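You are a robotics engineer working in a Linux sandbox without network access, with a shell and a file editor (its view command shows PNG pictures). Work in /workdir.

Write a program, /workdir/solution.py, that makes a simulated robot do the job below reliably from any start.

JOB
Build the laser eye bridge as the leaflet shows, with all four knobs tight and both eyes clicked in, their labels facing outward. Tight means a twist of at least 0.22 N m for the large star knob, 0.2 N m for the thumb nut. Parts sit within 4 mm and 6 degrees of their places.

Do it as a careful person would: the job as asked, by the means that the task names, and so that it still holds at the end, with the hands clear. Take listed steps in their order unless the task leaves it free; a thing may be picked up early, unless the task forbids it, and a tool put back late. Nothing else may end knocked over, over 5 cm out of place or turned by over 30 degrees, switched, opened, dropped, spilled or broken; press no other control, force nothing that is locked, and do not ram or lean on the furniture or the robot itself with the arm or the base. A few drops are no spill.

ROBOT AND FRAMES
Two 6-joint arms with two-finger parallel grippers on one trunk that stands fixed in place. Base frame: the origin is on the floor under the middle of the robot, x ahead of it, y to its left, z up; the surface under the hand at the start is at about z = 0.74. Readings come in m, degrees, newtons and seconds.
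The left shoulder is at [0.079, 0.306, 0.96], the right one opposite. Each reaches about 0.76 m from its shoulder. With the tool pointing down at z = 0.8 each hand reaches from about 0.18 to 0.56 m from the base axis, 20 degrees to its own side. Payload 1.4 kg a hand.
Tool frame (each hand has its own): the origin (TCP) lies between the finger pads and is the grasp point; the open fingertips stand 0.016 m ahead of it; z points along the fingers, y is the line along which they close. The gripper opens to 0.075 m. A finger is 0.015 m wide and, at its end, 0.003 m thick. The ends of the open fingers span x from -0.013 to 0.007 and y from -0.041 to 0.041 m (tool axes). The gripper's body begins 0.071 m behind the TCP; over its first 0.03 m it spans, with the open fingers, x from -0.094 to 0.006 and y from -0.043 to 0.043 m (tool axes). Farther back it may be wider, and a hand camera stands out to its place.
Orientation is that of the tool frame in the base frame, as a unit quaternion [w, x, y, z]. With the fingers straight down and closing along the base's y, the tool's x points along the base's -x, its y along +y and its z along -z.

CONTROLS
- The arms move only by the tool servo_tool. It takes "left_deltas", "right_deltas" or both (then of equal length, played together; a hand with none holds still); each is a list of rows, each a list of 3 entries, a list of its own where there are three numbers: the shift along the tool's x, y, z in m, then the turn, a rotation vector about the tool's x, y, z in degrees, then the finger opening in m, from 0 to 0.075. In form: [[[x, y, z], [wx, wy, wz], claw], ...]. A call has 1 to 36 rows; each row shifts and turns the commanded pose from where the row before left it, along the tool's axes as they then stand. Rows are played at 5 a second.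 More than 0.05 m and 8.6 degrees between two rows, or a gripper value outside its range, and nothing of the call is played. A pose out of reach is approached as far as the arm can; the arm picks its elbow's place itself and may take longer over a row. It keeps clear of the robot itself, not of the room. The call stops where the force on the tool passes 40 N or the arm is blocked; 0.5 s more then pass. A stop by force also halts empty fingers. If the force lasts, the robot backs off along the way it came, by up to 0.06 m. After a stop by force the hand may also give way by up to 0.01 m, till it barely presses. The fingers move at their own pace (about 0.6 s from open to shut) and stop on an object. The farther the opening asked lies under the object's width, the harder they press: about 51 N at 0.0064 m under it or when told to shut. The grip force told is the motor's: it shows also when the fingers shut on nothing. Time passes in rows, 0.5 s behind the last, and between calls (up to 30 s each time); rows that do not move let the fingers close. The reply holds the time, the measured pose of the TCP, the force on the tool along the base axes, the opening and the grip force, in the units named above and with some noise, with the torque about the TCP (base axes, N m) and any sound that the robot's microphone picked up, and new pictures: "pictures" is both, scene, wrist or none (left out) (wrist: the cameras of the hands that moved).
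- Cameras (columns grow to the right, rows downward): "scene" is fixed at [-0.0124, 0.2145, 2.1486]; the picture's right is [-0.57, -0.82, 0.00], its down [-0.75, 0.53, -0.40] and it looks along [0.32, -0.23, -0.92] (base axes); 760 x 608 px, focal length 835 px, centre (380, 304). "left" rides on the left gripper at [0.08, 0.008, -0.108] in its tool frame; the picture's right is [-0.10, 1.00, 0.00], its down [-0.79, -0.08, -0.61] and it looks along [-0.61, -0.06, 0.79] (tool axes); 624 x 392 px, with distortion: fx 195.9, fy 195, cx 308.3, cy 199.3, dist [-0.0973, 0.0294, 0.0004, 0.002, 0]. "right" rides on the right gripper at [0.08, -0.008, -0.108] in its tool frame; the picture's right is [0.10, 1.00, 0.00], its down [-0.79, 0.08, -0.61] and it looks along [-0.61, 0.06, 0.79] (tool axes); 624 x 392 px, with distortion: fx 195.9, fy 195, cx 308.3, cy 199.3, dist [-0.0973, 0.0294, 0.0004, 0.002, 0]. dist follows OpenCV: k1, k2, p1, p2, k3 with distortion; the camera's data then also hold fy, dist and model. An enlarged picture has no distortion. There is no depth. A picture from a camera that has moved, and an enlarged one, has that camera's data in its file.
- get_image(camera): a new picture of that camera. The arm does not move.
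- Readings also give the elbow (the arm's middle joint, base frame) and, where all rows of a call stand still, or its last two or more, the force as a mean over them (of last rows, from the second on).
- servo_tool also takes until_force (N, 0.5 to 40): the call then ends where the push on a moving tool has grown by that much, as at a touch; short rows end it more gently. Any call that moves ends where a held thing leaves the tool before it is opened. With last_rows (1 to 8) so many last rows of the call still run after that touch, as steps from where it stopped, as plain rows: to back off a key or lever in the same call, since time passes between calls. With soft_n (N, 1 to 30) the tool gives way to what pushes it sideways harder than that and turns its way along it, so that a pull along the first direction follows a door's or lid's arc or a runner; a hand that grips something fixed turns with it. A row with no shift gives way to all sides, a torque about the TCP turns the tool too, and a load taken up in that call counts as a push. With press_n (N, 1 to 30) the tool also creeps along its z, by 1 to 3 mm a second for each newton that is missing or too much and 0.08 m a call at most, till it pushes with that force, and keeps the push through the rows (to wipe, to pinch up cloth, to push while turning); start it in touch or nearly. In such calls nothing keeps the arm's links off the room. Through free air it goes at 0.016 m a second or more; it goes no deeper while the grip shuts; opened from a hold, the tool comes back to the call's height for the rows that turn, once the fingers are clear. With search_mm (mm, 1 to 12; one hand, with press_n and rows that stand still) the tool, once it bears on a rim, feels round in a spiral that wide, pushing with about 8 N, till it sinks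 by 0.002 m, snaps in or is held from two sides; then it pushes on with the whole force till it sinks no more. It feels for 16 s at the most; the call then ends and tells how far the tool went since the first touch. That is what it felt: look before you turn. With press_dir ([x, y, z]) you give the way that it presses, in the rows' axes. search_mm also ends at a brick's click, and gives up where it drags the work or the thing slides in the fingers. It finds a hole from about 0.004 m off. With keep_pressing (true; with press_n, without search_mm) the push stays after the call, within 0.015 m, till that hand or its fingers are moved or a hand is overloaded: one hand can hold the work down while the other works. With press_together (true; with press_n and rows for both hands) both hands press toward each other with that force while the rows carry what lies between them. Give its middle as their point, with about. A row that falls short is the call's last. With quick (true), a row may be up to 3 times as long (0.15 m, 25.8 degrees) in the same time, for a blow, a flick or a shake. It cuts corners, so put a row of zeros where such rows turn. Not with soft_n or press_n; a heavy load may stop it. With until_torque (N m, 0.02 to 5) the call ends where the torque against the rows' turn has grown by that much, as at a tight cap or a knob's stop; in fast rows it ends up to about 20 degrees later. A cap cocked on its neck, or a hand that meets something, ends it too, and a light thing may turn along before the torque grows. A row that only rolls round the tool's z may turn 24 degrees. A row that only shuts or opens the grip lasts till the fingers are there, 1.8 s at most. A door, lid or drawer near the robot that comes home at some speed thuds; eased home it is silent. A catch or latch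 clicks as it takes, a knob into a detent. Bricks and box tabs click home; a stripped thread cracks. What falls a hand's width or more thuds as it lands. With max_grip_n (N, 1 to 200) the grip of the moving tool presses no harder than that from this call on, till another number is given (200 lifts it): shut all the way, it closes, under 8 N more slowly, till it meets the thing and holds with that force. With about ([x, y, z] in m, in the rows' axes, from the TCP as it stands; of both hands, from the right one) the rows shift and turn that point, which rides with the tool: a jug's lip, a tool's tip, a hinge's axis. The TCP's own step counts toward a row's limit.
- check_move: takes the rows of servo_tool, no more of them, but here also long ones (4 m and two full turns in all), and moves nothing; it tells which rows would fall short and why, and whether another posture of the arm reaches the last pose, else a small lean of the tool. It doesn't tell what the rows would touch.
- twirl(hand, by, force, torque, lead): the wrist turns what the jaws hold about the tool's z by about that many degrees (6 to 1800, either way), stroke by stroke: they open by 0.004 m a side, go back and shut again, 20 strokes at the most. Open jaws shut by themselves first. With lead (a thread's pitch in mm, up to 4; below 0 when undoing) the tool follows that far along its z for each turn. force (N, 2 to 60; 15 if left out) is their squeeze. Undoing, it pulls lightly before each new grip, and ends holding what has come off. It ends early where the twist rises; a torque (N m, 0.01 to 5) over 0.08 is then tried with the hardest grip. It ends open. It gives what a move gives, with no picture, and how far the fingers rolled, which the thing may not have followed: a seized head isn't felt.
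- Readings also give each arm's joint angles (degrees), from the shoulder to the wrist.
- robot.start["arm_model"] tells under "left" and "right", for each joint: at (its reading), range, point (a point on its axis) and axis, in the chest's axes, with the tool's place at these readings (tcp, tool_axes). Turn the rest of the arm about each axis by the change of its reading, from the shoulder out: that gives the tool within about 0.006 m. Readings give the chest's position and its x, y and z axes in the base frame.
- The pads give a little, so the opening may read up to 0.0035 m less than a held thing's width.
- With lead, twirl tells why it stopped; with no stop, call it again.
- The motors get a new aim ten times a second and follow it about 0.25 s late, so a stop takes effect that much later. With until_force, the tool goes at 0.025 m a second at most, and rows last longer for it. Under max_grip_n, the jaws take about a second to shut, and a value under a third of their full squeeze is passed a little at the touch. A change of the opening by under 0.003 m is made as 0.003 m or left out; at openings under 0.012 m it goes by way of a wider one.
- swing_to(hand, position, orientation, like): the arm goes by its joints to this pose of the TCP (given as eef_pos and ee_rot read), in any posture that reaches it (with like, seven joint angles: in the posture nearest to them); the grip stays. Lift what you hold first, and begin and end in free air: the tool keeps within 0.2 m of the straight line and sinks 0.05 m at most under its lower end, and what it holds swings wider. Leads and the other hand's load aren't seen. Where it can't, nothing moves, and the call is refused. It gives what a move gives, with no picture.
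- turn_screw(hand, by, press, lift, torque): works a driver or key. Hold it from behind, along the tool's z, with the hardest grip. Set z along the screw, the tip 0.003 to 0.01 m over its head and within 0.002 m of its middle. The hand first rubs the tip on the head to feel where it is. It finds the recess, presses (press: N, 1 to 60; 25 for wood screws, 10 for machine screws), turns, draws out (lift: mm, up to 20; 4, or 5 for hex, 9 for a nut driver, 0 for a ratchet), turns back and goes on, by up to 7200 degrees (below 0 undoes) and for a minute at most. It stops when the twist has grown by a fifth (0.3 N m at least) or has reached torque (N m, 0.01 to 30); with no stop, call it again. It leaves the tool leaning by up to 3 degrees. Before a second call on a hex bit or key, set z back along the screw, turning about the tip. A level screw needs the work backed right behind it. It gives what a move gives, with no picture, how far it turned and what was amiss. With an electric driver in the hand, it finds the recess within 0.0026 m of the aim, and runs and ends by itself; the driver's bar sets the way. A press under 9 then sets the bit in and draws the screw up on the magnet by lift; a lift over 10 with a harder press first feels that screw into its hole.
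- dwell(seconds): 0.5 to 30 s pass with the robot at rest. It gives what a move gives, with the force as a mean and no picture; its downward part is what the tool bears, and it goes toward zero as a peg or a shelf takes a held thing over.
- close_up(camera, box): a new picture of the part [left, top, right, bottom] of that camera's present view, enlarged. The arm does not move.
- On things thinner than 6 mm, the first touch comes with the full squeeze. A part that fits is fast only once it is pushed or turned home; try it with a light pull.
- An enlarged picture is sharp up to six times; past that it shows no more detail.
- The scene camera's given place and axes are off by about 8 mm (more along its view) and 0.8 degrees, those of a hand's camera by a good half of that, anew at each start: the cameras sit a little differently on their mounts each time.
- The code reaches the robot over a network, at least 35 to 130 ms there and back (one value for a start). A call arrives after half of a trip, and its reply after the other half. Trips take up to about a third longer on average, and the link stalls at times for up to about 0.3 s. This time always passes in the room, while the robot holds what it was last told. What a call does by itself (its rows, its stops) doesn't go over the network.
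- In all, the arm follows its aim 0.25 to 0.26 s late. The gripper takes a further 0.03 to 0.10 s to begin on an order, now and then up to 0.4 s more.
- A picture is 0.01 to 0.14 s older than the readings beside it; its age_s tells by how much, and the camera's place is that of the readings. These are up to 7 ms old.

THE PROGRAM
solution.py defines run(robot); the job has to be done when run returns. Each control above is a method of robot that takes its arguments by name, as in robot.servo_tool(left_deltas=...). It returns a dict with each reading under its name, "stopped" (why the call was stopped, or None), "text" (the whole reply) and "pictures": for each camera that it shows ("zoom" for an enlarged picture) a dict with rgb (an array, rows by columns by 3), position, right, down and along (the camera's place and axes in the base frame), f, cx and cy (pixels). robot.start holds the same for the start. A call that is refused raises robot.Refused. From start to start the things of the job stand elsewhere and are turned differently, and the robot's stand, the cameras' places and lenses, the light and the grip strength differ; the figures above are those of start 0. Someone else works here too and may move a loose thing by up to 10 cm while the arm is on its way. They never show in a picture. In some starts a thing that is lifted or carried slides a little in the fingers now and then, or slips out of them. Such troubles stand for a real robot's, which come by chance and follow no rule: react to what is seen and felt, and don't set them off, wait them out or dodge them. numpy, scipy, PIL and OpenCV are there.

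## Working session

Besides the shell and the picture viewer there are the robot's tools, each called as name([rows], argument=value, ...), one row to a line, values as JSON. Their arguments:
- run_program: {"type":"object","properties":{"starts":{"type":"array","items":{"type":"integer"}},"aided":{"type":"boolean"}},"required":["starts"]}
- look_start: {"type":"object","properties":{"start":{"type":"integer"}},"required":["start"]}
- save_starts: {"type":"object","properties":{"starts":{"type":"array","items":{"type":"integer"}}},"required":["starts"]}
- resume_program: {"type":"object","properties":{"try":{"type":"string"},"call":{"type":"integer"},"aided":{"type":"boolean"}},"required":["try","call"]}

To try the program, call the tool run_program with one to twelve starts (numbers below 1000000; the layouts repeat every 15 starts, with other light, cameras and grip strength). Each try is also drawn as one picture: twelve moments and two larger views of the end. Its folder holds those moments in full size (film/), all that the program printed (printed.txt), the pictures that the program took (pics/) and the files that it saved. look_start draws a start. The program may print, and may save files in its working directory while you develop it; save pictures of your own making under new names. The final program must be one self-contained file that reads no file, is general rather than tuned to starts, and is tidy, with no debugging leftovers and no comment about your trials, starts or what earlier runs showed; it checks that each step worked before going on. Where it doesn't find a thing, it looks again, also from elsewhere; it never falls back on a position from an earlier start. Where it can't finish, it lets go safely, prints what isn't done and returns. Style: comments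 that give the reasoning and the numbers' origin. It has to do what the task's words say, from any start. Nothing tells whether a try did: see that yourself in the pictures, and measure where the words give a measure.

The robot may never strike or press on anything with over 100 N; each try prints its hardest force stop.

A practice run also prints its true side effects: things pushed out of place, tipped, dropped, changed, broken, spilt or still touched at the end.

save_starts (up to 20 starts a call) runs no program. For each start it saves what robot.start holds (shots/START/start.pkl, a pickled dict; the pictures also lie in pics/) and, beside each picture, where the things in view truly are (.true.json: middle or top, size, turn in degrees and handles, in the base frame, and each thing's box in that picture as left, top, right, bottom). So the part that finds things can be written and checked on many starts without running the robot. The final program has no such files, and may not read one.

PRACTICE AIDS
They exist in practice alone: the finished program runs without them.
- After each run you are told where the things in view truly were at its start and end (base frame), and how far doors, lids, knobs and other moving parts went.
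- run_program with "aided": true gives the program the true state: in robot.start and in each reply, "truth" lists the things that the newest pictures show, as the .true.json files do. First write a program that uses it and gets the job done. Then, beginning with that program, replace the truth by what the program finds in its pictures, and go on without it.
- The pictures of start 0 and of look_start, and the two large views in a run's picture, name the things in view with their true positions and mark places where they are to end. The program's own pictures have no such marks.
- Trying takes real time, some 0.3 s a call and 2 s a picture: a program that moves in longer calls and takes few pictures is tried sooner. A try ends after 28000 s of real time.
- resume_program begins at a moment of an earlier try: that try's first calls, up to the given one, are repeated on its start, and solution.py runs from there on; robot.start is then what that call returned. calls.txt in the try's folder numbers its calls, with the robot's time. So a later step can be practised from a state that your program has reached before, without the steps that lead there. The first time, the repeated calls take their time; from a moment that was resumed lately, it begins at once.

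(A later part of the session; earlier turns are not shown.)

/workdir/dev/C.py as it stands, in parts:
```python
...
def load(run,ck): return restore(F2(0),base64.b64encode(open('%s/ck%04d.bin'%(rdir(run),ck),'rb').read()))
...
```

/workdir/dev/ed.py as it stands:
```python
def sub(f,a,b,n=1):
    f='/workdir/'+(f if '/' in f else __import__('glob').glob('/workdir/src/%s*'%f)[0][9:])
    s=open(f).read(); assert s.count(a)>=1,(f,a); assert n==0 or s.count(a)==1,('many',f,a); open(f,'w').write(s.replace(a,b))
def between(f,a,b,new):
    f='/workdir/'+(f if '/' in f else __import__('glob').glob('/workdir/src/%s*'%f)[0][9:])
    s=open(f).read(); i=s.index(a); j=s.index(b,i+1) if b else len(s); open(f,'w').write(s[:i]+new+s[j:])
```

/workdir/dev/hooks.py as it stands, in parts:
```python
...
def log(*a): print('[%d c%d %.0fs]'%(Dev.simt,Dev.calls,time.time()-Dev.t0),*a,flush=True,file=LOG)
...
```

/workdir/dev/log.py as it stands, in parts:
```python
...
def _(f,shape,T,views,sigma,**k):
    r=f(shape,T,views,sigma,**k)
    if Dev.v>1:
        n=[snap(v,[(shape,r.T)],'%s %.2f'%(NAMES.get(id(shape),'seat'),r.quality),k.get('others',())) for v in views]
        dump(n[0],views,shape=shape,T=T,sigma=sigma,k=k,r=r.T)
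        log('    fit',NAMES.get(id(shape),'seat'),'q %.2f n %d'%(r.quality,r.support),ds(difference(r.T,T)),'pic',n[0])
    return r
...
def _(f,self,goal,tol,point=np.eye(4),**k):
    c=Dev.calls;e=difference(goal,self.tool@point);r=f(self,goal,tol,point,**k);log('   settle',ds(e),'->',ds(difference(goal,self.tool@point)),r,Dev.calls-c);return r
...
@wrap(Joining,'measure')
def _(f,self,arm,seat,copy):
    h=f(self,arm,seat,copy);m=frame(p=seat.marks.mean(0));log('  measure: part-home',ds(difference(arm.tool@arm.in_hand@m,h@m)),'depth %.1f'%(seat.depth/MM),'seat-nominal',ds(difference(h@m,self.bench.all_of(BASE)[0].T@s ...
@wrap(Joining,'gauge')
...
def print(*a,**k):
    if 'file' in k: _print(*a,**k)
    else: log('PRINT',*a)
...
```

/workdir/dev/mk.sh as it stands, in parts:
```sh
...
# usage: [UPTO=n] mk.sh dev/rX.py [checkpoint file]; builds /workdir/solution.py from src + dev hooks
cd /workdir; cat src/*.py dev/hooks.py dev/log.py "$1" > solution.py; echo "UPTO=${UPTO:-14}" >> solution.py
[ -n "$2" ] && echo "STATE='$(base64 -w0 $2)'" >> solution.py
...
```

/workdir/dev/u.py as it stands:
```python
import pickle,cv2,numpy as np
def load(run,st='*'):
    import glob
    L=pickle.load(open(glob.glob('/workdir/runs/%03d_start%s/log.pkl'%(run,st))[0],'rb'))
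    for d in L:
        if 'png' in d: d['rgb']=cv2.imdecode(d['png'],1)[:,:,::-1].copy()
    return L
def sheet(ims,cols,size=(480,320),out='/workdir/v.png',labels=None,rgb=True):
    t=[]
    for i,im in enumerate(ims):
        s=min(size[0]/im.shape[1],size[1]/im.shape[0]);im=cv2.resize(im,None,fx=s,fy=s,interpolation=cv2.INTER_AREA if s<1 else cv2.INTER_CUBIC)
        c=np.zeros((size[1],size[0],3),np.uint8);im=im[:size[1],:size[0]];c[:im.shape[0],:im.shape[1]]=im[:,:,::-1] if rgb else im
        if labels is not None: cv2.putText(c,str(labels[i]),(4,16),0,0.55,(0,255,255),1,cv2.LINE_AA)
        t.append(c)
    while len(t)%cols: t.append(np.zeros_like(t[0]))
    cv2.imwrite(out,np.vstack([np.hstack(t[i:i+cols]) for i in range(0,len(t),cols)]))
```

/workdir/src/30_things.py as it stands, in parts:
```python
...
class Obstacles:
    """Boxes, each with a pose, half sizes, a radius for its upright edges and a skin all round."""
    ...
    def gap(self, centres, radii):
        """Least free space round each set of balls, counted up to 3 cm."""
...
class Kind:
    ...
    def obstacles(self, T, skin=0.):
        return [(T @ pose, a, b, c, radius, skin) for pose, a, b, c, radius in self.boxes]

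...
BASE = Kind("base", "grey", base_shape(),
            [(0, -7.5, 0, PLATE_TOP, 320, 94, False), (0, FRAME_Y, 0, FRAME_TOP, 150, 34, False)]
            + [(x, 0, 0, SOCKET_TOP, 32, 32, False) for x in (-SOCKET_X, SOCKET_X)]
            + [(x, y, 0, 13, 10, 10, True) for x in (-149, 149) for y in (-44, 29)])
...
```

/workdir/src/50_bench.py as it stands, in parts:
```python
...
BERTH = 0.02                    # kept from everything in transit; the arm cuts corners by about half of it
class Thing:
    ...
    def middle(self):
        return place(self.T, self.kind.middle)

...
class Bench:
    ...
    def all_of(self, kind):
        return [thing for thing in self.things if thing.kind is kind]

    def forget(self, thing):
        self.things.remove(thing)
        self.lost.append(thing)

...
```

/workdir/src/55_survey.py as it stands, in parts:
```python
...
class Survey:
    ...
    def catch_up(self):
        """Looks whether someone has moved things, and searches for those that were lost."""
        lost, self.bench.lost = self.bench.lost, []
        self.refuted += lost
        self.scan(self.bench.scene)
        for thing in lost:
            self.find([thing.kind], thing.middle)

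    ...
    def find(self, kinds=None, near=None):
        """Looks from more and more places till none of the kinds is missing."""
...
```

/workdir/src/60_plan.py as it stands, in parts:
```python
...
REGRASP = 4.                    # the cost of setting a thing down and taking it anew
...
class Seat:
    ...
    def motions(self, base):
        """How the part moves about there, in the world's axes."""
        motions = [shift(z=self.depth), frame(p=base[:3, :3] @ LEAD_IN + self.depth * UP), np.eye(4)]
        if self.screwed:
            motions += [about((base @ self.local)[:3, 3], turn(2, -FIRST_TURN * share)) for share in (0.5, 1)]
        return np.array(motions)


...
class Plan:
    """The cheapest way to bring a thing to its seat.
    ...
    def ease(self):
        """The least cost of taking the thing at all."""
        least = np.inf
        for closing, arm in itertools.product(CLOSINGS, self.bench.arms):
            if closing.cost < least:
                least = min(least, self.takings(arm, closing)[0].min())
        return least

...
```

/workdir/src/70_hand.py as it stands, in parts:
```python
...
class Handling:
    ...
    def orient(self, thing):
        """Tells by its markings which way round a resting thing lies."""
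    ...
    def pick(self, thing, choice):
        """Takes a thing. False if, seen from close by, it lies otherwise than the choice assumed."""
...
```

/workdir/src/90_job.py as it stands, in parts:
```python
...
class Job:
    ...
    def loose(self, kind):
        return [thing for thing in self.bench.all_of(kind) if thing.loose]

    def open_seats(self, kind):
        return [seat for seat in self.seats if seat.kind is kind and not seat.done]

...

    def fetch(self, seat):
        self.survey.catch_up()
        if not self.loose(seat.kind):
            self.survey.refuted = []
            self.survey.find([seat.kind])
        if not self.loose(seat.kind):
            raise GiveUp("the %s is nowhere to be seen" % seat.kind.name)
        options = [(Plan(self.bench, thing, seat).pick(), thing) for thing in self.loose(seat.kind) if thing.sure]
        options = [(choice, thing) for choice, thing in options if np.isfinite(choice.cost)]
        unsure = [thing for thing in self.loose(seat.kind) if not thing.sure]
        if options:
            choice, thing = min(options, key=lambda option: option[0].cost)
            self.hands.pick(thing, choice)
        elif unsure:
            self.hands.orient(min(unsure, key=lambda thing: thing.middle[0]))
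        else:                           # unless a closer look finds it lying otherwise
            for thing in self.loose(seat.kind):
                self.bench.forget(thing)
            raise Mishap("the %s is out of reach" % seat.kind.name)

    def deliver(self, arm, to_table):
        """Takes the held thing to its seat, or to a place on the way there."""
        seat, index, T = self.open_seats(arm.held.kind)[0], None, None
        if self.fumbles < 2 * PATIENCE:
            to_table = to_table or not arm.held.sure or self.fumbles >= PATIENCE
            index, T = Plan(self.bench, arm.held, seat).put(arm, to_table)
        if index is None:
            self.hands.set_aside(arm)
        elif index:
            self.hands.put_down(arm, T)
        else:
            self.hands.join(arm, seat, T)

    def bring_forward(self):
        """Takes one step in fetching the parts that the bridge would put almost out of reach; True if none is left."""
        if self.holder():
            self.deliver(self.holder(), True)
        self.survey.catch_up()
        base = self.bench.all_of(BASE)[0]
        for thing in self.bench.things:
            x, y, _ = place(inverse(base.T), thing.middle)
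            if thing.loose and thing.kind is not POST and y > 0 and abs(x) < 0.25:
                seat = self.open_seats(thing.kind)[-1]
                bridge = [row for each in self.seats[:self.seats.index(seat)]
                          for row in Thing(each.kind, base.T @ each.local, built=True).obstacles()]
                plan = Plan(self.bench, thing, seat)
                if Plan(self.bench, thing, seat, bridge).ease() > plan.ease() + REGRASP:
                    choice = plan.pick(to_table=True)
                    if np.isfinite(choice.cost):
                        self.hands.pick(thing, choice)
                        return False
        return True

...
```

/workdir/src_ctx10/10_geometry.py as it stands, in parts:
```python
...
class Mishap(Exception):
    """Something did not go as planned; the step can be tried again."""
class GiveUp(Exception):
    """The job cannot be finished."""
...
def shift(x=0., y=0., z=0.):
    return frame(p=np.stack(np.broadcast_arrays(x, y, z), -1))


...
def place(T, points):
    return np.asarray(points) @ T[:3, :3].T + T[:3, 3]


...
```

View /workdir/runs/037_start52/film.png

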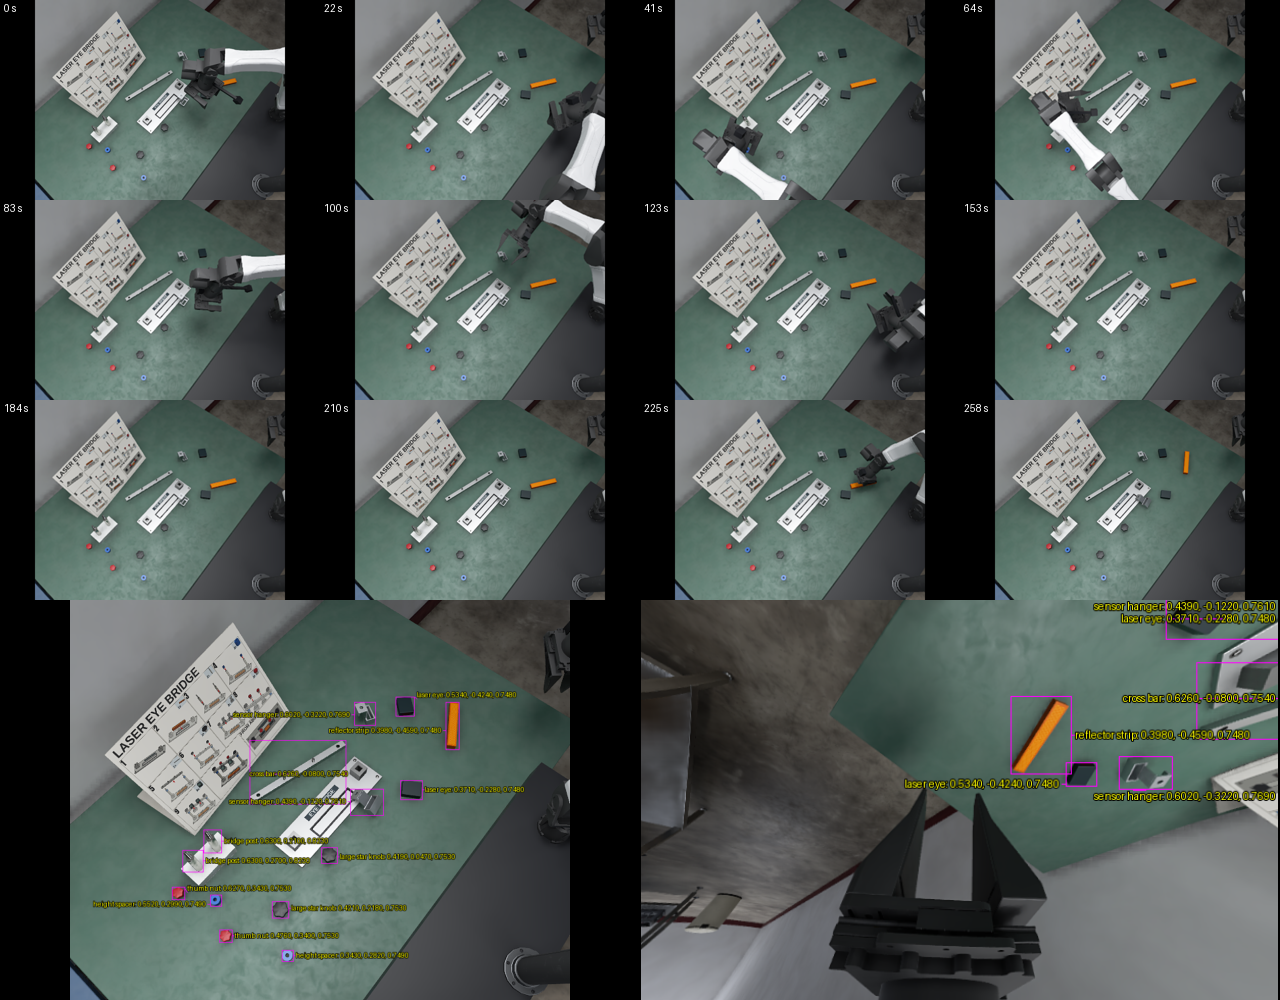

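```bash
cd /workdir && cat src/60_plan.py; cat dev/C.py dev/at.py
```

```text
# ----------------------------------------------------------------------------------------------
# Planning: which hand takes a thing how, and where it is set down on the way
# ----------------------------------------------------------------------------------------------

LIFT = 0.035                    # a hand comes down on a thing, and leaves with it, straight over this height
UP_AND_DOWN = shift(z=np.array([0, LIFT]))
LEAD_IN = np.array([0., -8., 10.]) * MM         # where a part arrives, from its first touch with its seat
FIRST_TURN = 70 * DEG           # a knob is turned this far onto its thread before it is let go
REGRASP = 4.                    # the cost of setting a thing down and taking it anew
# Ways to close on a thing: cost, room between the jaws (mm), their skew about the upright, lean and
# swivel (degrees), and how far the hand stays short of its grip (mm). Jaws that are askew turn the
# thing or hold it by their edges; like a short grip, that is only good enough to fetch it nearer.
Closing = namedtuple("Closing", "cost spare skew lean swivel short", defaults=(0, 0, 0, 0))
CLOSINGS = sorted([Closing(0., 18), Closing(0.6, 9), Closing(3., 14, short=4)] + [
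    Closing(cost, spare, sign * skew, sign * lean, sign * swivel, short) for sign in (-1, 1)
    for cost, spare, skew, lean, swivel, short in (
        (1.5, 20, 10, 0, 0, 0), (3., 30, 20, 0, 0, 0), (5., 45, 35, 0, 0, 0), (8., 60, 50, 0, 0, 0),
        (3., 14, 0, 10, 0, 0), (6., 16, 0, 20, 0, 0), (3., 14, 0, 0, 1.7, 4), (7., 14, 0, 0, 1.2, 7))])
ROUGH = 2.                      # closings that cost more than this do not take a part to its seat
RELEASE = 12 * MM               # room between the jaws on letting go

Choice = namedtuple("Choice", "cost arm tool opening")


class Seat:
    """Where a part belongs, in millimetres from the base's origin.

    depth:    its way down from the first touch
    supports: the kinds by whose outlines the seat is measured
    marks:    the points of the part that touch first
    """

    def __init__(self, kind, where, depth, supports, marks=((0, 0, 0),)):
        self.kind, self.local, self.depth, self.supports = kind, frame(p=np.array(where) * MM), depth * MM, supports
        self.marks = np.array(marks) * MM
        self.screwed = kind in (STAR_KNOB, THUMB_NUT)
        # A hanger slides down the side of the bar, an eye down the hanger's web.
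        self.guided = kind in (HANGER, EYE)
        # How well the part is lined up. The gaps are 1.5 mm a side at the least, counting the chamfers.
        twist = 0.3 if len(marks) > 1 else 20 if len(kind.copies) > 4 else 1.5
        self.tolerance = spread([0.6, 0.6, 1.5], [1.3, 1.3, twist])
        # How high it may stand when let go: a knob on its thread's start, an eye on its catch.
        self.proud = self.depth + 2 * MM if self.screwed else self.depth / 2 if kind is EYE else 2.5 * MM
        self.thing, self.home, self.pinches, self.done = None, None, 0, False

    def poses(self, base):
        """The part's poses there that count as the same; a knob may start at any angle."""
        return base @ self.local @ (turns(36) if self.screwed else self.kind.copies)

    def motions(self, base):
        """How the part moves about there, in the world's axes."""
        motions = [shift(z=self.depth), frame(p=base[:3, :3] @ LEAD_IN + self.depth * UP), np.eye(4)]
        if self.screwed:
            motions += [about((base @ self.local)[:3, 3], turn(2, -FIRST_TURN * share)) for share in (0.5, 1)]
        return np.array(motions)


def leaflet_steps():
    """The seats in the leaflet's order."""
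    post, spacer = SOCKET_FLOOR + POST_TOP, SOCKET_FLOOR + POST_BODY
    bar = spacer + SPACER_TOP
    top, hanger = bar + BAR_TOP, bar + BAR_TOP - TAB_BOTTOM
    frames = [POST, SPACER, BAR]
    sides = (1, -1)             # first the side away from the rack, so that no post stands in the other's way
    return [Seat(STRIP, (0, FRAME_Y, PLATE_TOP), FRAME_TOP - PLATE_TOP, [BASE], [(-55, 0, 0), (55, 0, 0)]),
            *(Seat(POST, (s * SOCKET_X, 0, SOCKET_FLOOR), SOCKET_TOP - SOCKET_FLOOR, [BASE]) for s in sides),
            *(Seat(SPACER, (s * SOCKET_X, 0, spacer), post - spacer, [POST]) for s in sides),
            Seat(BAR, (0, 0, bar), post - bar, [POST, SPACER], [(s * SOCKET_X, 0, 0) for s in sides]),
            *(Seat(STAR_KNOB, (s * SOCKET_X, 0, top), post - top, frames) for s in sides),
            *(Seat(HANGER, (s * STUD_X, 0, hanger), BAR_STUD_TOP - BAR_TOP, frames, [(0, 0, TAB_BOTTOM)])
              for s in sides),
            *(Seat(THUMB_NUT, (s * STUD_X, 0, hanger + TAB_TOP), bar + BAR_STUD_TOP - hanger - TAB_TOP, frames)
              for s in sides),
            *(Seat(EYE, (s * STUD_X, POCKET_Y, hanger + POCKET_FLOOR), POCKET_TOP - POCKET_FLOOR, [HANGER])
              for s in sides)]


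def strain(arm, tools, openings, motions, obstacles=None, fine=False, most_lean=68 * DEG):
    """How awkward each tool pose is, with the given motions round it; infinite where it cannot be done."""
    shape, tools = tools.shape[:-2], tools.reshape(-1, 4, 4)
    cost = np.full(len(tools), np.inf)
    live = np.flatnonzero(tools[:, 2, 2] < -np.cos(most_lean))
    live = live[room(arm.true.links(tools[live], 0)) > -8 * DEG]
    openings = np.broadcast_to(openings, shape).ravel()
    heights = tools[live, 2, :3] @ arm.centres.T + np.outer(tools[live, 2, 1] * openings[live], arm.opens) - arm.radii
    live = live[heights.min(1) + tools[live, 2, 3] > TABLE + 0.5 * MM]
    links = arm.true.links(motions[:, None] @ tools[live], 1 if obstacles is None else 2)
    spare = room(links).min(0)
    live, links, spare = live[spare > 0], links[:, spare > 0], spare[spare > 0]
    openings = openings[live]
    # Best is an arm that is far from its limits, hardly leans its tool, and keeps its wrist straight.
    cost[live] = (1.5 * np.exp(-spare / (7 * DEG)) + 2 * (1 + tools[live, 2, 2])
                  + (links[0] / (90 * DEG)) ** 2 @ [0.3, 0.5, 0, 0, 0.6, 0.4])
    # The straighter the elbow, the more a millimetre's rounding of the command stirs the joints.
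    bend = links[0, :, 2] - ELBOW_STRAIGHT
    cost[live] += (np.maximum(70 * DEG - bend, 0) / (12 * DEG if fine else 25 * DEG)) ** 2
    if obstacles is not None and len(live):
        gap = obstacles.gap(*arm.balls(links, openings)).min(0)
        cost[live] += np.where(gap > 0.5 * MM, 2.5 * np.exp(-np.abs(gap) / (3 * MM)), np.inf)
    return cost.reshape(shape)


class Plan:
    """The cheapest way to bring a thing to its seat.

    Each resting place gets the cost of the rest of the way from there. Places on the table are
    checked against their neighbours only once a way leads over them.
    """

    def __init__(self, bench, thing, seat, extra=()):
        self.bench, self.thing, self.kind = bench, thing, thing.kind
        # The first obstacle is the table, which fingertips may come closer to than to anything else.
        self.obstacles = obstacles = Obstacles(bench.obstacles([thing]).rows[1:] + list(extra))
        base = bench.all_of(BASE)[0].T
        self.places, self.motions = [seat.poses(base)], [seat.motions(base)]      # the seat is place 0
        self.costs = np.array([[self.row(arm, 0, obstacles)] for arm in bench.arms])
        self.checked, self.togo, self.onward = {(0, 0), (1, 0)}, np.zeros(1), np.zeros((1, 2), int)
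        self.fees, self.taken, self.spread_out = [0.], {}, False

    def row(self, arm, index, obstacles=None):
        tools = self.places[index][:, None] @ self.kind.grasps
        return strain(arm, tools, self.kind.widths + RELEASE, self.motions[index], obstacles, index == 0).min(0)

    def add_places(self):
        """Free patches of the table between robot and base, and all ways to lie steadily on them."""
        kind, obstacles, self.spread_out = self.kind, self.obstacles, True
        spots = np.array(list(itertools.product(np.arange(0.25, 0.48, 0.02), np.arange(-0.46, 0.47, 0.02), [TABLE])))
        free = np.minimum(obstacles.distances(spots + 0.01 * UP).min(1), kind.radius + 0.07) - 0.05 * np.abs(spots[:, 1])
        for _ in range(7):
            spot = spots[free.argmax()]
            free[length(spots - spot) < 0.09] = -1
            for rest in kind.steady_rests:
                for heading in kind.headings(rest, 20 * DEG):
                    T = kind.resting(turn(2, heading) @ rest, spot)
                    if obstacles.gap(place(T, kind.balls), 0) > 0.018:
                        self.places.append(T @ kind.copies)
                        self.motions.append(UP_AND_DOWN)
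                        self.fees.append(REGRASP + (rest is not kind.rests[0]))
        more = [[self.row(arm, index) for index in range(1, len(self.places))] for arm in self.bench.arms]
        self.costs = np.concatenate([self.costs, np.reshape(more, (2, -1, len(kind.grasps)))], 1)
        self.settle_costs()

    def settle_costs(self):
        """`togo`: the cost from each place to the seat; `onward`: by which arm and to which place."""
        count = len(self.places)
        self.togo = np.r_[0, np.full(count - 1, np.inf)]
        for _ in range(3):
            ahead = self.costs + self.togo[:, None]
            ways = (self.costs + (ahead.min(1) + self.kind.costs)[:, None]).swapaxes(0, 1).reshape(count, -1)
            sides, grasps = np.divmod(ways.argmin(1), len(self.kind.grasps))
            self.togo = np.r_[0, ways.min(1)[1:]] + self.fees
            self.onward = np.c_[sides, ahead.argmin(1)[sides, grasps]]

    def confirmed(self, side, index):
        """Checks the way on from setting the thing down at a place. False if that has changed the costs."""
        stops = [(side, index)]
        while index and len(stops) < 9:
            side, after = self.onward[index]
            stops, index = stops + [(side, index), (side, after)], after
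        new = set(stops) - self.checked
        for side, index in new:
            self.costs[side, index] = self.row(self.bench.arms[side], index, self.obstacles)
        self.checked |= new
        if new:
            self.settle_costs()
        return not new

    def takings(self, arm, closing):
        """For each grasp: the cost of taking the thing where it lies, the best tool pose and the opening."""
        kind, thing = self.kind, self.thing
        if (arm, closing) not in self.taken:
            openings = np.minimum(kind.widths + closing.spare * MM, OPEN)
            tools = thing.T @ kind.copies[:, None] @ (kind.grasps @ about(PINCH, turn(1, closing.swivel * DEG)))
            twist = (closing.skew * UP + closing.lean * np.cross(UP, tools[..., :3, 1])) * DEG
            twist = frame(Rotation.from_rotvec(twist.reshape(-1, 3)).as_matrix()).reshape(tools.shape)
            tools = (shift(z=openings / 2 * np.sin(abs(closing.lean) * DEG))
                     @ about((tools @ frame(p=PINCH))[..., :3, 3], twist) @ tools @ shift(z=-closing.short * MM))
            cost = strain(arm, tools, openings, shift(z=np.array([0, LIFT / 2, LIFT])), self.obstacles)
            live = np.isfinite(cost)
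            if (closing.skew or closing.lean) and live.any():
                balls = arm.balls(arm.true.links(tools[live]), np.broadcast_to(openings, live.shape)[live])
                cost[live] += np.where(Obstacles(kind.obstacles(thing.T)).gap(*balls) > 2.5 * MM, 0, np.inf)
            self.taken[arm, closing] = (cost.min(0) + closing.cost + kind.costs,
                                        tools[cost.argmin(0), np.arange(len(openings))], openings)
        return self.taken[arm, closing]

    def ease(self):
        """The least cost of taking the thing at all."""
        least = np.inf
        for closing, arm in itertools.product(CLOSINGS, self.bench.arms):
            if closing.cost < least:
                least = min(least, self.takings(arm, closing)[0].min())
        return least

    def pick(self, to_table=False):
        """The best way to take the thing now. With `to_table` it is not to go to its seat yet."""
        best = Choice(np.inf, None, None, None)
        for closing, (side, arm) in itertools.product(CLOSINGS, enumerate(self.bench.arms)):
            rough = to_table or closing.cost > ROUGH
            while closing.cost + rough * REGRASP + self.costs[:, 0].min() < best.cost:
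                costs, tools, openings = self.takings(arm, closing)
                total = costs + self.costs[side] + self.togo[:, None]
                total[0] += np.inf if rough else 0
                index, grasp = np.unravel_index(total.argmin(), total.shape)
                if total[index, grasp] >= best.cost:
                    break
                if self.confirmed(side, index):
                    best = Choice(total[index, grasp], arm, tools[grasp], openings[grasp])
            if not self.spread_out and closing.cost > ROUGH:
                break
        if self.spread_out or best.cost < REGRASP + 3 or np.isinf(self.ease()):
            return best
        self.add_places()
        return self.pick(to_table)

    def put(self, arm, to_table=False):
        """The best place for the thing as it now sits in the hand: its index and the pose there, if any."""
        grasp, side = inverse(arm.in_hand), self.bench.arms.index(arm)

        def costs_at(index, obstacles=None):
            return strain(arm, self.places[index] @ grasp, arm.width + RELEASE, self.motions[index], obstacles, index == 0)

        options = [costs_at(0, self.obstacles) + (np.inf if to_table else 0)]
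        if not self.spread_out and options[0].min() > REGRASP + 3:
            self.add_places()
        options += [costs_at(index) for index in range(1, len(self.places))]
        exact = {0}
        while True:
            total = np.array([option.min() for option in options]) + self.togo
            index = total.argmin()
            if np.isinf(total[index]):
                return None, None
            if index not in exact:
                options[index] = costs_at(index, self.obstacles)
                exact.add(index)
            elif self.confirmed(side, index):
                return index, self.places[index][options[index].argmin()]
exec(open('/workdir/dev/S.py').read())
_ps=ps
import os;os.chdir('/workdir')
exec(open('/workdir/dev/hooks.py').read())
class F2(Fake): Refused=Exception
def rdir(run): return glob.glob('/workdir/runs/%s*'%run)[0]
def load(run,ck): return restore(F2(0),base64.b64encode(open('%s/ck%04d.bin'%(rdir(run),ck),'rb').read()))
def fitdump(run,n):
    d=Un(io.BytesIO(open('%s/f%04d.bin'%(rdir(run),n),'rb').read())).load();V=[]
    for v,png,mask in d['views']:
        v.image=cv2.imdecode(np.frombuffer(png,np.uint8),1).astype(np.float32);v.mask=cv2.imdecode(np.frombuffer(mask,np.uint8),0);v.grains={};b=cv2.blur(v.image,(2,3))[::3];v.noise=np.median(length(b[:,2::3]-b[:,:-2:3]));V.append(v)
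    d['views']=V;return d
def show(ims,c=3,name='v.png'):
    I=[cv2.resize(i,(624,392),interpolation=cv2.INTER_AREA) for i in ims]
    while len(I)%c: I.append(0*I[0])
    cv2.imwrite('/workdir/'+name,np.vstack([np.hstack(I[i:i+c]) for i in range(0,len(I),c)])[:,:,::-1])
def flip(v,im): return im if v.camera=='scene' else im[::-1,::-1]
# at.py RUN:call[:k] ... -> v.png of the debug pictures logged at these calls
import sys,re,glob,cv2,numpy as np
I=[]
for a in sys.argv[1:]:
    run,c,*k=a.split(':');d=glob.glob('/workdir/runs/%s*'%run.replace('_','_start'))[0];k=[int(x) for x in k]+[0,0]
    L=[l for l in open(d+'/log.txt') if ' c%s '%c in l[:16] and ' pic ' in l];l=L[k[0]];print(a,re.sub(r'^\[.*?\] +','',l).strip())
    I.append(cv2.resize(cv2.imread('%s/d%04d.jpg'%(d,int(l.split()[-1])+k[1])),(624,392)))
c=3 if len(I)>4 else 2
while len(I)%c: I.append(0*I[0])
im=np.vstack([np.hstack(I[i:i+c]) for i in range(0,len(I),c)])
cv2.imwrite('/workdir/v.png',cv2.resize(im,None,fx=.8,fy=.8,interpolation=cv2.INTER_AREA))
```

```bash
cd /workdir && ls runs/037_start52/pics | tail -30; python -c "
import cv2,numpy as np
ims=[cv2.imread('runs/037_start52/d%04d.jpg'%n) for n in (6,7,8,9)]
ims=[cv2.resize(i,(624,392)) for i in ims]
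cv2.imwrite('v.png',np.vstack([np.hstack(ims[:2]),np.hstack(ims[2:])]))
"
```

```text
093_zoom.json
093_zoom.png
094_zoom.json
094_zoom.png
095_zoom.json
095_zoom.png
096_zoom.json
096_zoom.png
097_zoom.json
097_zoom.png
098_scene.json
098_scene.png
100_zoom.json
100_zoom.png
101_scene.json
101_scene.png
104_zoom.json
104_zoom.png
106_zoom.json
106_zoom.png
108_zoom.json
108_zoom.png
112_zoom.json
112_zoom.png
114_zoom.json
114_zoom.png
120_zoom.json
120_zoom.png
129_zoom.json
129_zoom.png
```

```bash
cd /workdir && cut -c1-190 runs/037_start54/log.txt | grep -v '  fit ' | grep -E 'hanger|scan|PICK|PUT|SIGHT|line' | head -30; cat dev/ed.py
```

```text
[2 c5 7s]   scan scene +base [522. 107. 757.] up[-0.  0.  1.]
[137 c74 352s]   scan scene +rack [630. 395. 755.] up[ 0. -0.  1.] +post [630. 365. 813.] up[ 0. -0.  1.] +post [630. 425. 813.] up[ 0. -0.  1.] +hanger [ 595. -339.  759.] up[-0. -0.  1.] +
[169 c76 355s]   scan left
[171 c78 357s]   scan left
[175 c80 360s]   scan left
[177 c82 363s]   scan left
[180 c84 366s]   scan left
[183 c86 369s]   scan left
[189 c89 373s]   scan right
[191 c91 376s]   scan right
[195 c93 380s]   scan right
[197 c95 383s]   scan right
[201 c97 388s]   scan right
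[204 c99 393s]   scan right
[204 c99 393s] hanger [ 594.89 -339.29  759.48] (577.2 -340.4 739.5 | 93.7 0.0 -0.1)
[204 c99 393s] hanger [ 423.95 -257.27  759.14] (424.6 -275.0 739.1 | -177.9 -0.1 -0.1)
[204 c100 396s]   scan scene
[209 c105 436s]   scan scene -hanger [ 424. -257.  759.] +hanger [ 380. -211.  758.] up[ 0. -0.  1.]
[209 c105 440s] PICK reflector strip [ 407.05 -137.29  748.21] left cost 3.0 tilt 35 open 42 pinch [-0. -0. 16.]
[232 c110 447s]    line  err [0.68 -2.08 2.17 | -0.28 -0.22 -0.06] F [-0.6, 2.9, 2.3] sag [-0.05  0.27 -0.14  0.18  0.12 -0.01]
[233 c112 449s]    line  err [2.01 -1.11 2.74 | -0.21 -0.37 0.16] F [-1.1, 3.0, 1.5] sag [-0.04  0.24 -0.24  0.19 -0.04 -0.01]
[239 c118 453s]    line  err [0.89 -1.49 5.66 | -0.59 -0.26 0.02] F [0.7, -1.2, -1.1] sag [-0.09 -0.22 -0.07 -0.22 -0.33 -0.01]
[246 c122 460s]    line  err [-3.70 0.35 -1.73 | -0.15 0.69 -0.09] F [-0.4, 0.3, 1.2] sag [-0.13 -0.24  0.05 -0.14  0.06  0.04]
  File "solution.py", line 2833, in run
  File "solution.py", line 2618, in persist
  File "solution.py", line 2833, in <lambda>
  File "solution.py", line 2684, in <lambda>
  File "solution.py", line 2811, in _
  File "solution.py", line 2529, in advance
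  File "solution.py", line 2571, in deliver
def sub(f,a,b,n=1):
    f='/workdir/'+(f if '/' in f else __import__('glob').glob('/workdir/src/%s*'%f)[0][9:])
    s=open(f).read(); assert s.count(a)>=1,(f,a); assert n==0 or s.count(a)==1,('many',f,a); open(f,'w').write(s.replace(a,b))
def between(f,a,b,new):
    f='/workdir/'+(f if '/' in f else __import__('glob').glob('/workdir/src/%s*'%f)[0][9:])
    s=open(f).read(); i=s.index(a); j=s.index(b,i+1) if b else len(s); open(f,'w').write(s[:i]+new+s[j:])
```

View /workdir/runs/037_start54/film.png

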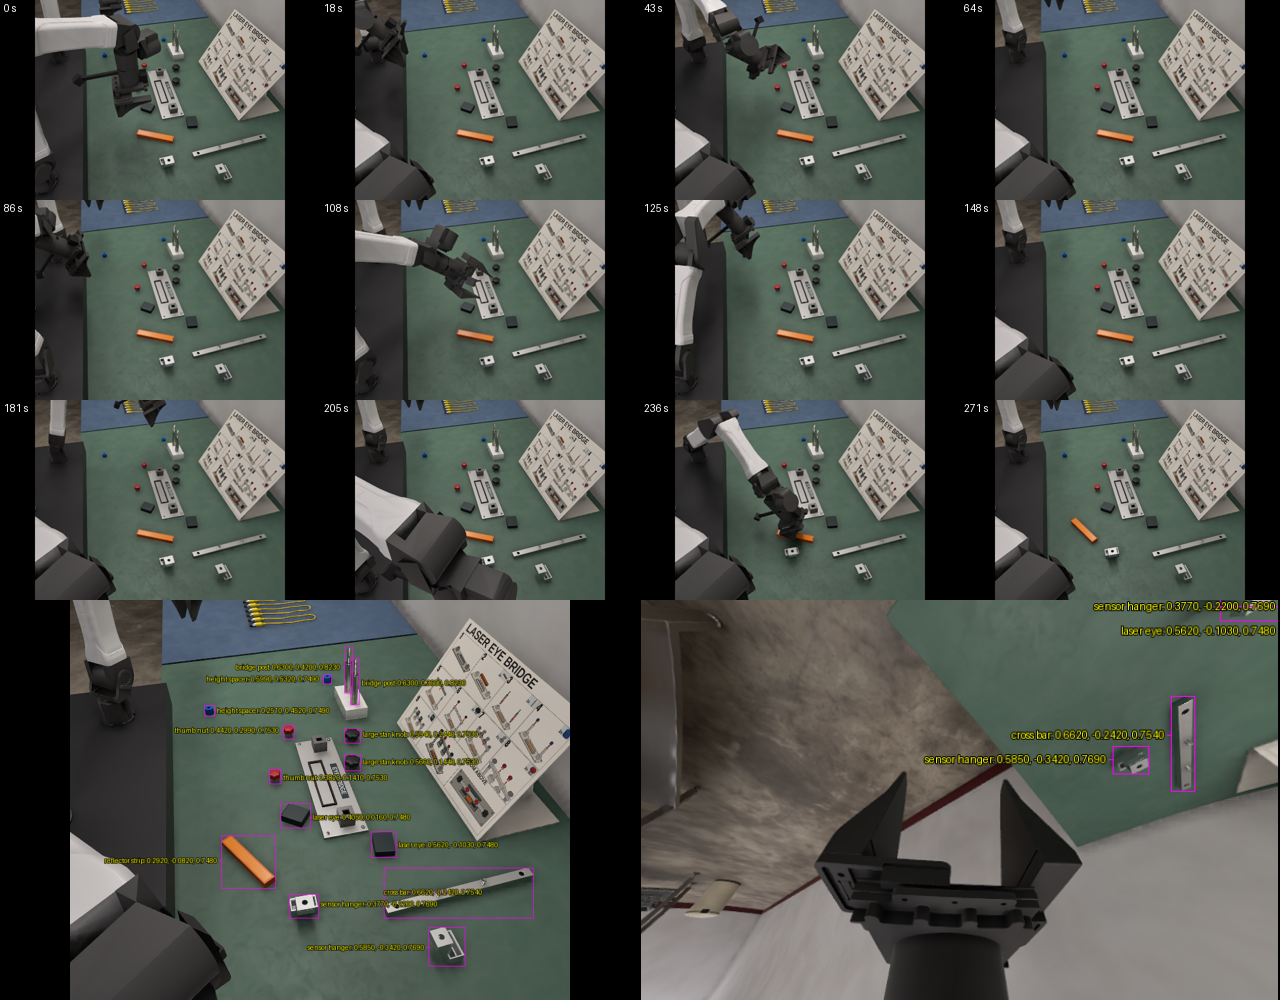

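```bash
cd /workdir && grep ' c99 ' runs/037_start54/log.txt | cut -c1-130; for s in 50 51 55 57 59 62 63 64; do echo $s $(grep -c 'scan left\|scan right' runs/037_start$s/log.txt) $(grep -m1 -B30 checkpoint runs/037_start$s/log.txt | grep -c ') *$'); done; cat src/55_survey.py
```

```text
[204 c99 393s]   scan right
[204 c99 393s] base [496.9  101.57 747.11] (505.5 101.6 740.0 | -89.7 0.0 0.0)
[204 c99 393s] cross bar [ 664.52 -239.86  747.88] (664.5 -239.9 739.6 | 3.3 0.0 -0.0)
[204 c99 393s] hanger [ 594.89 -339.29  759.48] (577.2 -340.4 739.5 | 93.7 0.0 -0.1)
[204 c99 393s] hanger [ 423.95 -257.27  759.14] (424.6 -275.0 739.1 | -177.9 -0.1 -0.1)
[204 c99 393s] laser eye [406.02  14.79 750.29] (386.1 29.8 750.3 | 53.0 -0.2 90.1)
[204 c99 393s] laser eye [ 562.4  -103.24  750.83] (566.2 -78.5 751.1 | -8.8 -0.1 90.5)
[204 c99 393s] post [629.96 365.14 812.85] (630.1 365.2 744.9 | 90.3 -0.0 -0.1)
[204 c99 393s] post [629.69 425.14 812.87] (629.8 425.2 744.9 | 90.3 -0.0 -0.1)
[204 c99 393s] rack [629.91 395.16 754.92] (629.9 395.2 738.9 | 90.3 -0.0 -0.1)
[204 c99 393s] reflector strip [ 406.73 -136.7   748.45] (406.7 -136.7 740.9 | 153.4 -0.0 -0.1)
[204 c99 393s] spacer [597.39 534.84 748.68] (597.4 534.8 739.7 | -1.3 -0.0 0.1)
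[204 c99 393s] spacer [249.82 452.93 748.04] (249.8 452.9 739.0 | 0.1 0.0 0.1)
[204 c99 393s] star knob [593.64 246.68 756.35] (593.6 246.6 739.2 | 51.5 0.1 -0.0)
[204 c99 393s] star knob [566.66 147.26 756.2 ] (566.6 147.2 739.1 | 3.6 0.1 -0.2)
[204 c99 393s] thumb nut [441.3  299.25 756.01] (441.3 299.3 740.9 | -15.4 0.0 0.1)
[204 c99 393s] thumb nut [381.71 140.06 756.25] (381.7 140.1 741.2 | 17.4 -0.1 0.1)
[204 c99 393s] === checkpoint 99 reflector strip
50 0 17
51 1 17
55 4 17
57 12 16
59 0 17
62 0 17
63 0 17
64 0 17
# ----------------------------------------------------------------------------------------------
# Finding the things
# ----------------------------------------------------------------------------------------------

def propped(kind, found, view, others):
    """A fit that lets the thing lean, as it does if it has fallen onto another. With so much freedom
    a wrong pose can look fair, so only a sure one counts."""
    free = steady_fit(kind.shape, found.T, [view], spread(8, 12), others=others, axes=frame(p=place(found.T, kind.middle)))
    lowest = place(free.T, kind.corners)[:, 2].min() - TABLE
    return free if free.quality > 0.75 and -5 * MM < lowest < 0.04 else found


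class Survey:
    def __init__(self, bench):
        self.bench, self.refuted = bench, []

    def catch_up(self):
        """Looks whether someone has moved things, and searches for those that were lost."""
        lost, self.bench.lost = self.bench.lost, []
        self.refuted += lost
        self.scan(self.bench.scene)
        for thing in lost:
            self.find([thing.kind], thing.middle)

    def missing(self):
        wanted = {BASE: 1, LEAFLET: 1, RACK: 1, **PARTS}
        return [kind for kind, count in wanted.items() if len(self.bench.all_of(kind)) < count]

    def viewpoints(self, near=None):
        """The scene camera, a close look round the place `near`, and the hands' cameras from high over the table."""
        bench = self.bench
        for arm in bench.arms:
            bench.park(arm)
        yield bench.scene
        if near is not None:
            yield from bench.vantages(np.r_[near[:2], TABLE] + MM * circle(120, 0, n=12), UP, count=2)
        stops = []
        for arm, (heading, out, tilt) in itertools.product(bench.arms, (
                (-25, 0.28, 15), (15, 0.28, 15), (-55, 0.3, 10), (-40, 0.42, 25), (0, 0.42, 25), (40, 0.3, 10))):
            heading *= arm.side * DEG
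            T = frame(p=np.r_[arm.shoulder[:2], 1.] + out * level_axis(heading / DEG)) @ pointing(heading, tilt * DEG)
            stops.append((0 if near is None else length(place(T, [0, 0, 0.28]) - near), arm, arm.true.links(T)))
        for _, arm, links in sorted(stops, key=lambda stop: stop[0]):
            try:
                bench.go(arm, links)
                yield arm
            except Mishap:
                continue

    def find(self, kinds=None, near=None):
        """Looks from more and more places till none of the kinds is missing."""
        cameras = self.viewpoints(near)
        while any(kinds is None or kind in kinds for kind in self.missing()):
            camera = next(cameras, None)
            if camera is None:
                return False
            self.scan(camera)
        return True

    def scan(self, camera):
        """Forgets loose things that are not where they were, and puts names to unexplained patches."""
        bench = self.bench
        wide = bench.look(camera)
        for arm in bench.arms:
            if arm.held:
                wide.paint(wide.mask, arm.held.kind.shape, arm.tool @ arm.in_hand, 4 * MM)
        table = TableMap(wide, wide.mask)
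        for thing in list(bench.things):
            movable = thing.kind is RACK or thing.loose and thing.kind is not POST
            if movable and camera is bench.scene and self.filled(table, thing.kind, thing.T, thing) < 0.3:
                bench.things.remove(thing)
        for rack in bench.all_of(RACK):
            self.posts_in(rack, camera)
        # The base comes first: the cameras are calibrated on it before anything else is measured.
        tried, calibrated = [], bool(bench.all_of(BASE))
        while True:
            wanted = [kind for kind in self.missing() if calibrated or kind is BASE]
            known = np.zeros_like(wide.mask)
            for thing in bench.things:
                wide.paint(known, thing.kind.shape, thing.T, 4 * MM if thing.kind in PARTS else 7 * MM)
            blobs = [blob for blob in table.blobs(known) if self.suspects(blob, wanted)
                     and not any(colour == blob.colour and length(blob.points.mean(0) - middle) < 6 * MM
                                 for middle, colour in tried)]
            if not blobs:
                return
            blob = max(blobs, key=lambda blob: len(blob.points))
            if not self.identify(camera, table, blob, self.suspects(blob, wanted)):
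                tried.append((blob.points.mean(0), blob.colour))

    def filled(self, table, kind, T, thing=None):
        """The share of a thing's silhouette that stands out from the table; 1 if little of it is in view."""
        if any(thing is not None and arm.held is thing for arm in self.bench.arms):
            return 1.
        own, others = np.zeros((2,) + table.view.mask.shape, np.uint8)
        table.view.paint(own, kind.shape, T)
        for other in self.bench.things:
            if other is not thing:
                table.view.paint(others, other.kind.shape, other.T)
        cells = table.covers(own)
        shown = cells & table.seen & ~table.covers(others)
        return table.odd[shown].mean() if shown.sum() > max(0.6 * cells.sum(), 20) else 1.

    @staticmethod
    def suspects(blob, kinds):
        """The kinds whose colour and size would make such a patch, even if half hidden or not alone."""
        area, span = len(blob.points) * CELL ** 2, length(np.ptp(blob.points, axis=0))
        return [kind for kind in kinds if kind.colour == blob.colour and span > 0.7 * kind.radius
                and (kind is LEAFLET) == (area > 0.045) and area > (0.012 if kind is BASE else 0)]

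    def identify(self, camera, table, blob, kinds):
        bench, wide = self.bench, table.view
        view = wide if kinds == [LEAFLET] else bench.look(camera, blob.points[::3], 0.02)
        pixel, offsets = wide.project(blob.points)[0].mean(0), blob.points - blob.points.mean(0)
        long_way = np.linalg.eigh(offsets.T @ offsets)[1][:, 2]
        others = bench.around(blob.points.mean(0), 0.15 + length(offsets).max())
        sigma = spread([15, 15, 2], [0.4, 0.4, 10]) if len(bench.things) else spread(15, [2, 2, 10])
        best, score = None, FOUND
        for usual in (True, False):
            for kind in kinds:
                for rest in kind.rests[:kind is not POST] if usual else kind.rests[1:]:
                    middle = wide.at_height(pixel, place(rest, kind.middle)[2])
                    poses = [kind.resting(turn(2, heading) @ rest, middle)
                             for heading in self.headings(kind, rest, long_way)]
                    radius = 0.012 + abs(length(offsets).max() - kind.radius)
                    if kind is LEAFLET:
                        poses, radius = self.leaflet_poses(blob), 0.06
                    found = locate(kind.shape, poses, [view], radius, sigma, others)
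                    if 0.2 < found.quality < FOUND and kind in PARTS and camera is not bench.scene:
                        found = propped(kind, found, view, others)
                    if found.quality > score and self.plausible(kind, found, view, table):
                        best, score = Thing(kind, found.T), found.quality
            if score > 0.8:
                break
        if best:
            bench.things.append(best)
            if best.kind is RACK:
                self.posts_in(best, camera if bench.all_of(POST) else None)
        return best

    def plausible(self, kind, found, view, table):
        """A find has to rest on a good part of the outline and to cover an odd patch of the table.
        The scene camera is not to repeat what a closer look has shown to be wrong."""
        middle = place(found.T, kind.middle)
        if view.camera == "scene" and any(thing.kind is kind and length(thing.middle - middle) < 0.015
                                          for thing in self.refuted):
            return False
        on_table = kind is LEAFLET or ((middle > GRID[0, 0]) & (middle < GRID[-1, -1]))[:2].all()
        return (on_table and found.support > 0.4 * len(outline(kind.shape, found.T, view, whole=True).points)
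                and self.filled(table, kind, found.T) > (0.25 if kind is POST else 0.45))

    @staticmethod
    def headings(kind, rest, long_way):
        """A long thing lies along its patch; a compact one may be turned any way."""
        headings = kind.headings(rest, min(12 * DEG, 6 * MM / kind.radius))
        corners = place(rest, kind.corners)[:, :2]
        sizes, axes = np.linalg.eigh(np.cov(corners.T))
        if sizes[1] > 6 * sizes[0] and kind.radius > 0.06:
            across = turn(2, headings)[:, :2, :2] @ axes[:, 0] @ long_way[:2]
            headings = headings[np.abs(across) < np.sin(12 * DEG)]
        return headings

    @staticmethod
    def leaflet_poses(blob):
        """The board stands on the near edge of its patch and faces the robot."""
        near = blob.points[blob.points[:, 0] < blob.points[:, 0].min() + 0.07]
        foot = np.r_[near[:, 0].mean() - 0.02, near[:, 1].mean(), TABLE]
        return frame(p=foot) @ turn(2, np.arange(-120, -59, 2) * DEG)

    def posts_in(self, rack, camera):
        """A bright post makes no clear patch, so it is looked for in the rack's holes. Without a camera
        they are taken to be there; the hand that comes for one will see."""
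        bench = self.bench
        for T in rack.T @ RACK_HOLES:
            if POST in self.missing() and all(length(post.T[:3, 3] - T[:3, 3]) > 0.02 for post in bench.all_of(POST)):
                if camera is None or steady_fit(POST.shape, T, [bench.look(camera, place(T, POST.corners), 0.02)],
                                                spread(3, 1), others=bench.around(T[:3, 3], 0.15)).quality > FOUND:
                    bench.things.append(Thing(POST, T))
```

```bash
cd /workdir && cp -r src src_ctx11 && cat > /tmp/e.py <<'EOF'
exec(open('/workdir/dev/ed.py').read())
between('90','    def fetch(self, seat):','    def deliver(','''    def in_the_way(self, seat):
        """The loose things that a part would brush as it comes down to this seat."""
        base = self.bench.all_of(BASE)[0].T
        poses = shift(z=np.arange(0, 0.06, 0.01))[:, None] @ seat.motions(base) @ base @ seat.local
        points = np.vstack([place(T, seat.kind.balls) for T in poses.reshape(-1, 4, 4)])
        return [thing for thing in self.bench.things
                if thing.loose and Obstacles(thing.obstacles()).gap(points, 0) < BERTH / 2]

    def take_away(self, thing):
        """Picks up a loose thing that is to lie elsewhere; False if no hand can."""
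        choice = Plan(self.bench, thing, self.open_seats(thing.kind)[-1]).pick(to_table=True)
        if choice.arm:
            self.hands.pick(thing, choice)
        return bool(choice.arm)

    def fetch(self, seat):
        self.survey.catch_up()
        if not self.loose(seat.kind):
            self.survey.refuted = []
            self.survey.find([seat.kind])
        if not self.loose(seat.kind):
            raise GiveUp("the %s is nowhere to be seen" % seat.kind.name)
        in_the_way = self.in_the_way(seat)
        if any(self.take_away(thing) for thing in in_the_way if thing.kind is not seat.kind):
            return
        things = [thing for thing in in_the_way if thing.kind is seat.kind] or self.loose(seat.kind)
        options = [(Plan(self.bench, thing, seat).pick(), thing) for thing in things if thing.sure]
        options = [(choice, thing) for choice, thing in options if choice.arm]
        unsure = [thing for thing in things if not thing.sure]
        if options:
            choice, thing = min(options, key=lambda option: option[0].cost)
            self.hands.pick(thing, choice)
        elif unsure:
            self.hands.orient(min(unsure, key=lambda thing: thing.middle[0]))
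        else:                           # unless a closer look finds it lying otherwise
            for thing in things:
                self.bench.forget(thing)
            raise Mishap("the %s is out of reach" % seat.kind.name)

''')
between('90','                plan = Plan(self.bench, thing, seat)\n                if Plan','        return True\n\n    def recover','''                later, now = (Plan(self.bench, thing, seat, extra).ease() for extra in (bridge, []))
                if later > now + REGRASP and self.take_away(thing):
                    return False
''')
sub('dev/log.py',"def _(f,self,arm,seat,copy):\n    h=f(self,arm,seat,copy)","def _(f,self,arm,seat,copy,*a):\n    h=f(self,arm,seat,copy,*a)")
EOF
python /tmp/e.py; cat dev/S.py | head -30; cat > dev/t39.py <<'EOF'
exec(open('/workdir/dev/C.py').read())
import re
for d in sorted(glob.glob('/workdir/runs/03[57]_*')):
    ck=int(sorted(glob.glob(d+'/ck*.bin'))[0][-8:-4])
    job=load(os.path.basename(d),ck)
    print(os.path.basename(d),[(s.kind.name,[t.kind.name for t in job.in_the_way(s)]) for s in job.seats if job.in_the_way(s)])
job=load('037_start52',77)
t=job.in_the_way(job.seats[0])[0]
c=Plan(job.bench,t,job.open_seats(t.kind)[-1]).pick(to_table=True);print(c.cost,c.arm.name)
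EOF
python dev/t39.py
```

```text
import os;os.environ["OMP_NUM_THREADS"]=os.environ["OPENBLAS_NUM_THREADS"]="1"
import glob,sys,pickle,time,json
for f in sorted(glob.glob('/workdir/src/*.py')): exec(compile(open(f).read(),f,'exec'))
sys.path.insert(0,'/workdir/dev')
from u import sheet
np.set_printoptions(suppress=True,precision=2,linewidth=200)
def draw(v,items,scale=1,others=(),col=(255,255,0),im=None):
    if im is None: im=cv2.resize(v.image.astype(np.uint8),None,fx=scale,fy=scale,interpolation=cv2.INTER_CUBIC)
    for sh,T in items:
        for p in outline(sh,T,v,others,3.5).pixels: cv2.circle(im,tuple(np.round(((p+.5)*scale-.5)*16).astype(int).tolist()),8,col,-1,cv2.LINE_AA,4)
    return im
def shot(st): return pickle.load(open('/workdir/shots/%d/start.pkl'%st,'rb'))
def truth(st):
    S={}
    for f in glob.glob('/workdir/shots/%d/pics/*.true.json'%st):
        J=json.load(open(f));J=J if isinstance(J,list) else J.get('things',J)
        for t in J: S[(t['name'],tuple(t['centre']))]=t
    return list(S.values())
class Fake:
    def __init__(s,st): s.start=shot(st)
def pic(run,n):
    f=glob.glob('/workdir/runs/%s*/pics/%03d_*.png'%(run,n))[0];d=json.load(open(f[:-4]+'.json'));d['rgb']=cv2.imread(f)[:,:,::-1].copy()
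    return View(d,'x',given_pose(d))
def bundle(build,par,free,obs,reach=(6,4,3,2,2,1.5,1.5)):
    "obs: [views,T,others,sigma]"
    for L in reach:
        sh=build(**par);shs=[build(**{**par,k:par[k]+.01}) for k in free];n=len(free);H=np.eye(n)*1.;g=np.zeros(n);R=[]
        for ob in obs:
            views,T,oth,sg=ob;T=ob[1]=fit(sh,T,views,sg,(L,L),oth).T;Js=[];rs=[];ws=[]
            for v in views:
035_start38 []
035_start39 []
035_start40 []
035_start41 []
035_start42 []
035_start43 []
035_start44 []
035_start45 []
035_start46 []
035_start49 []
037_start50 []
037_start51 []
037_start52 [('reflector strip', ['hanger'])]
037_start54 []
037_start55 []
037_start57 []
037_start59 []
037_start62 []
037_start63 []
037_start64 []
5.940649193666588 right
```

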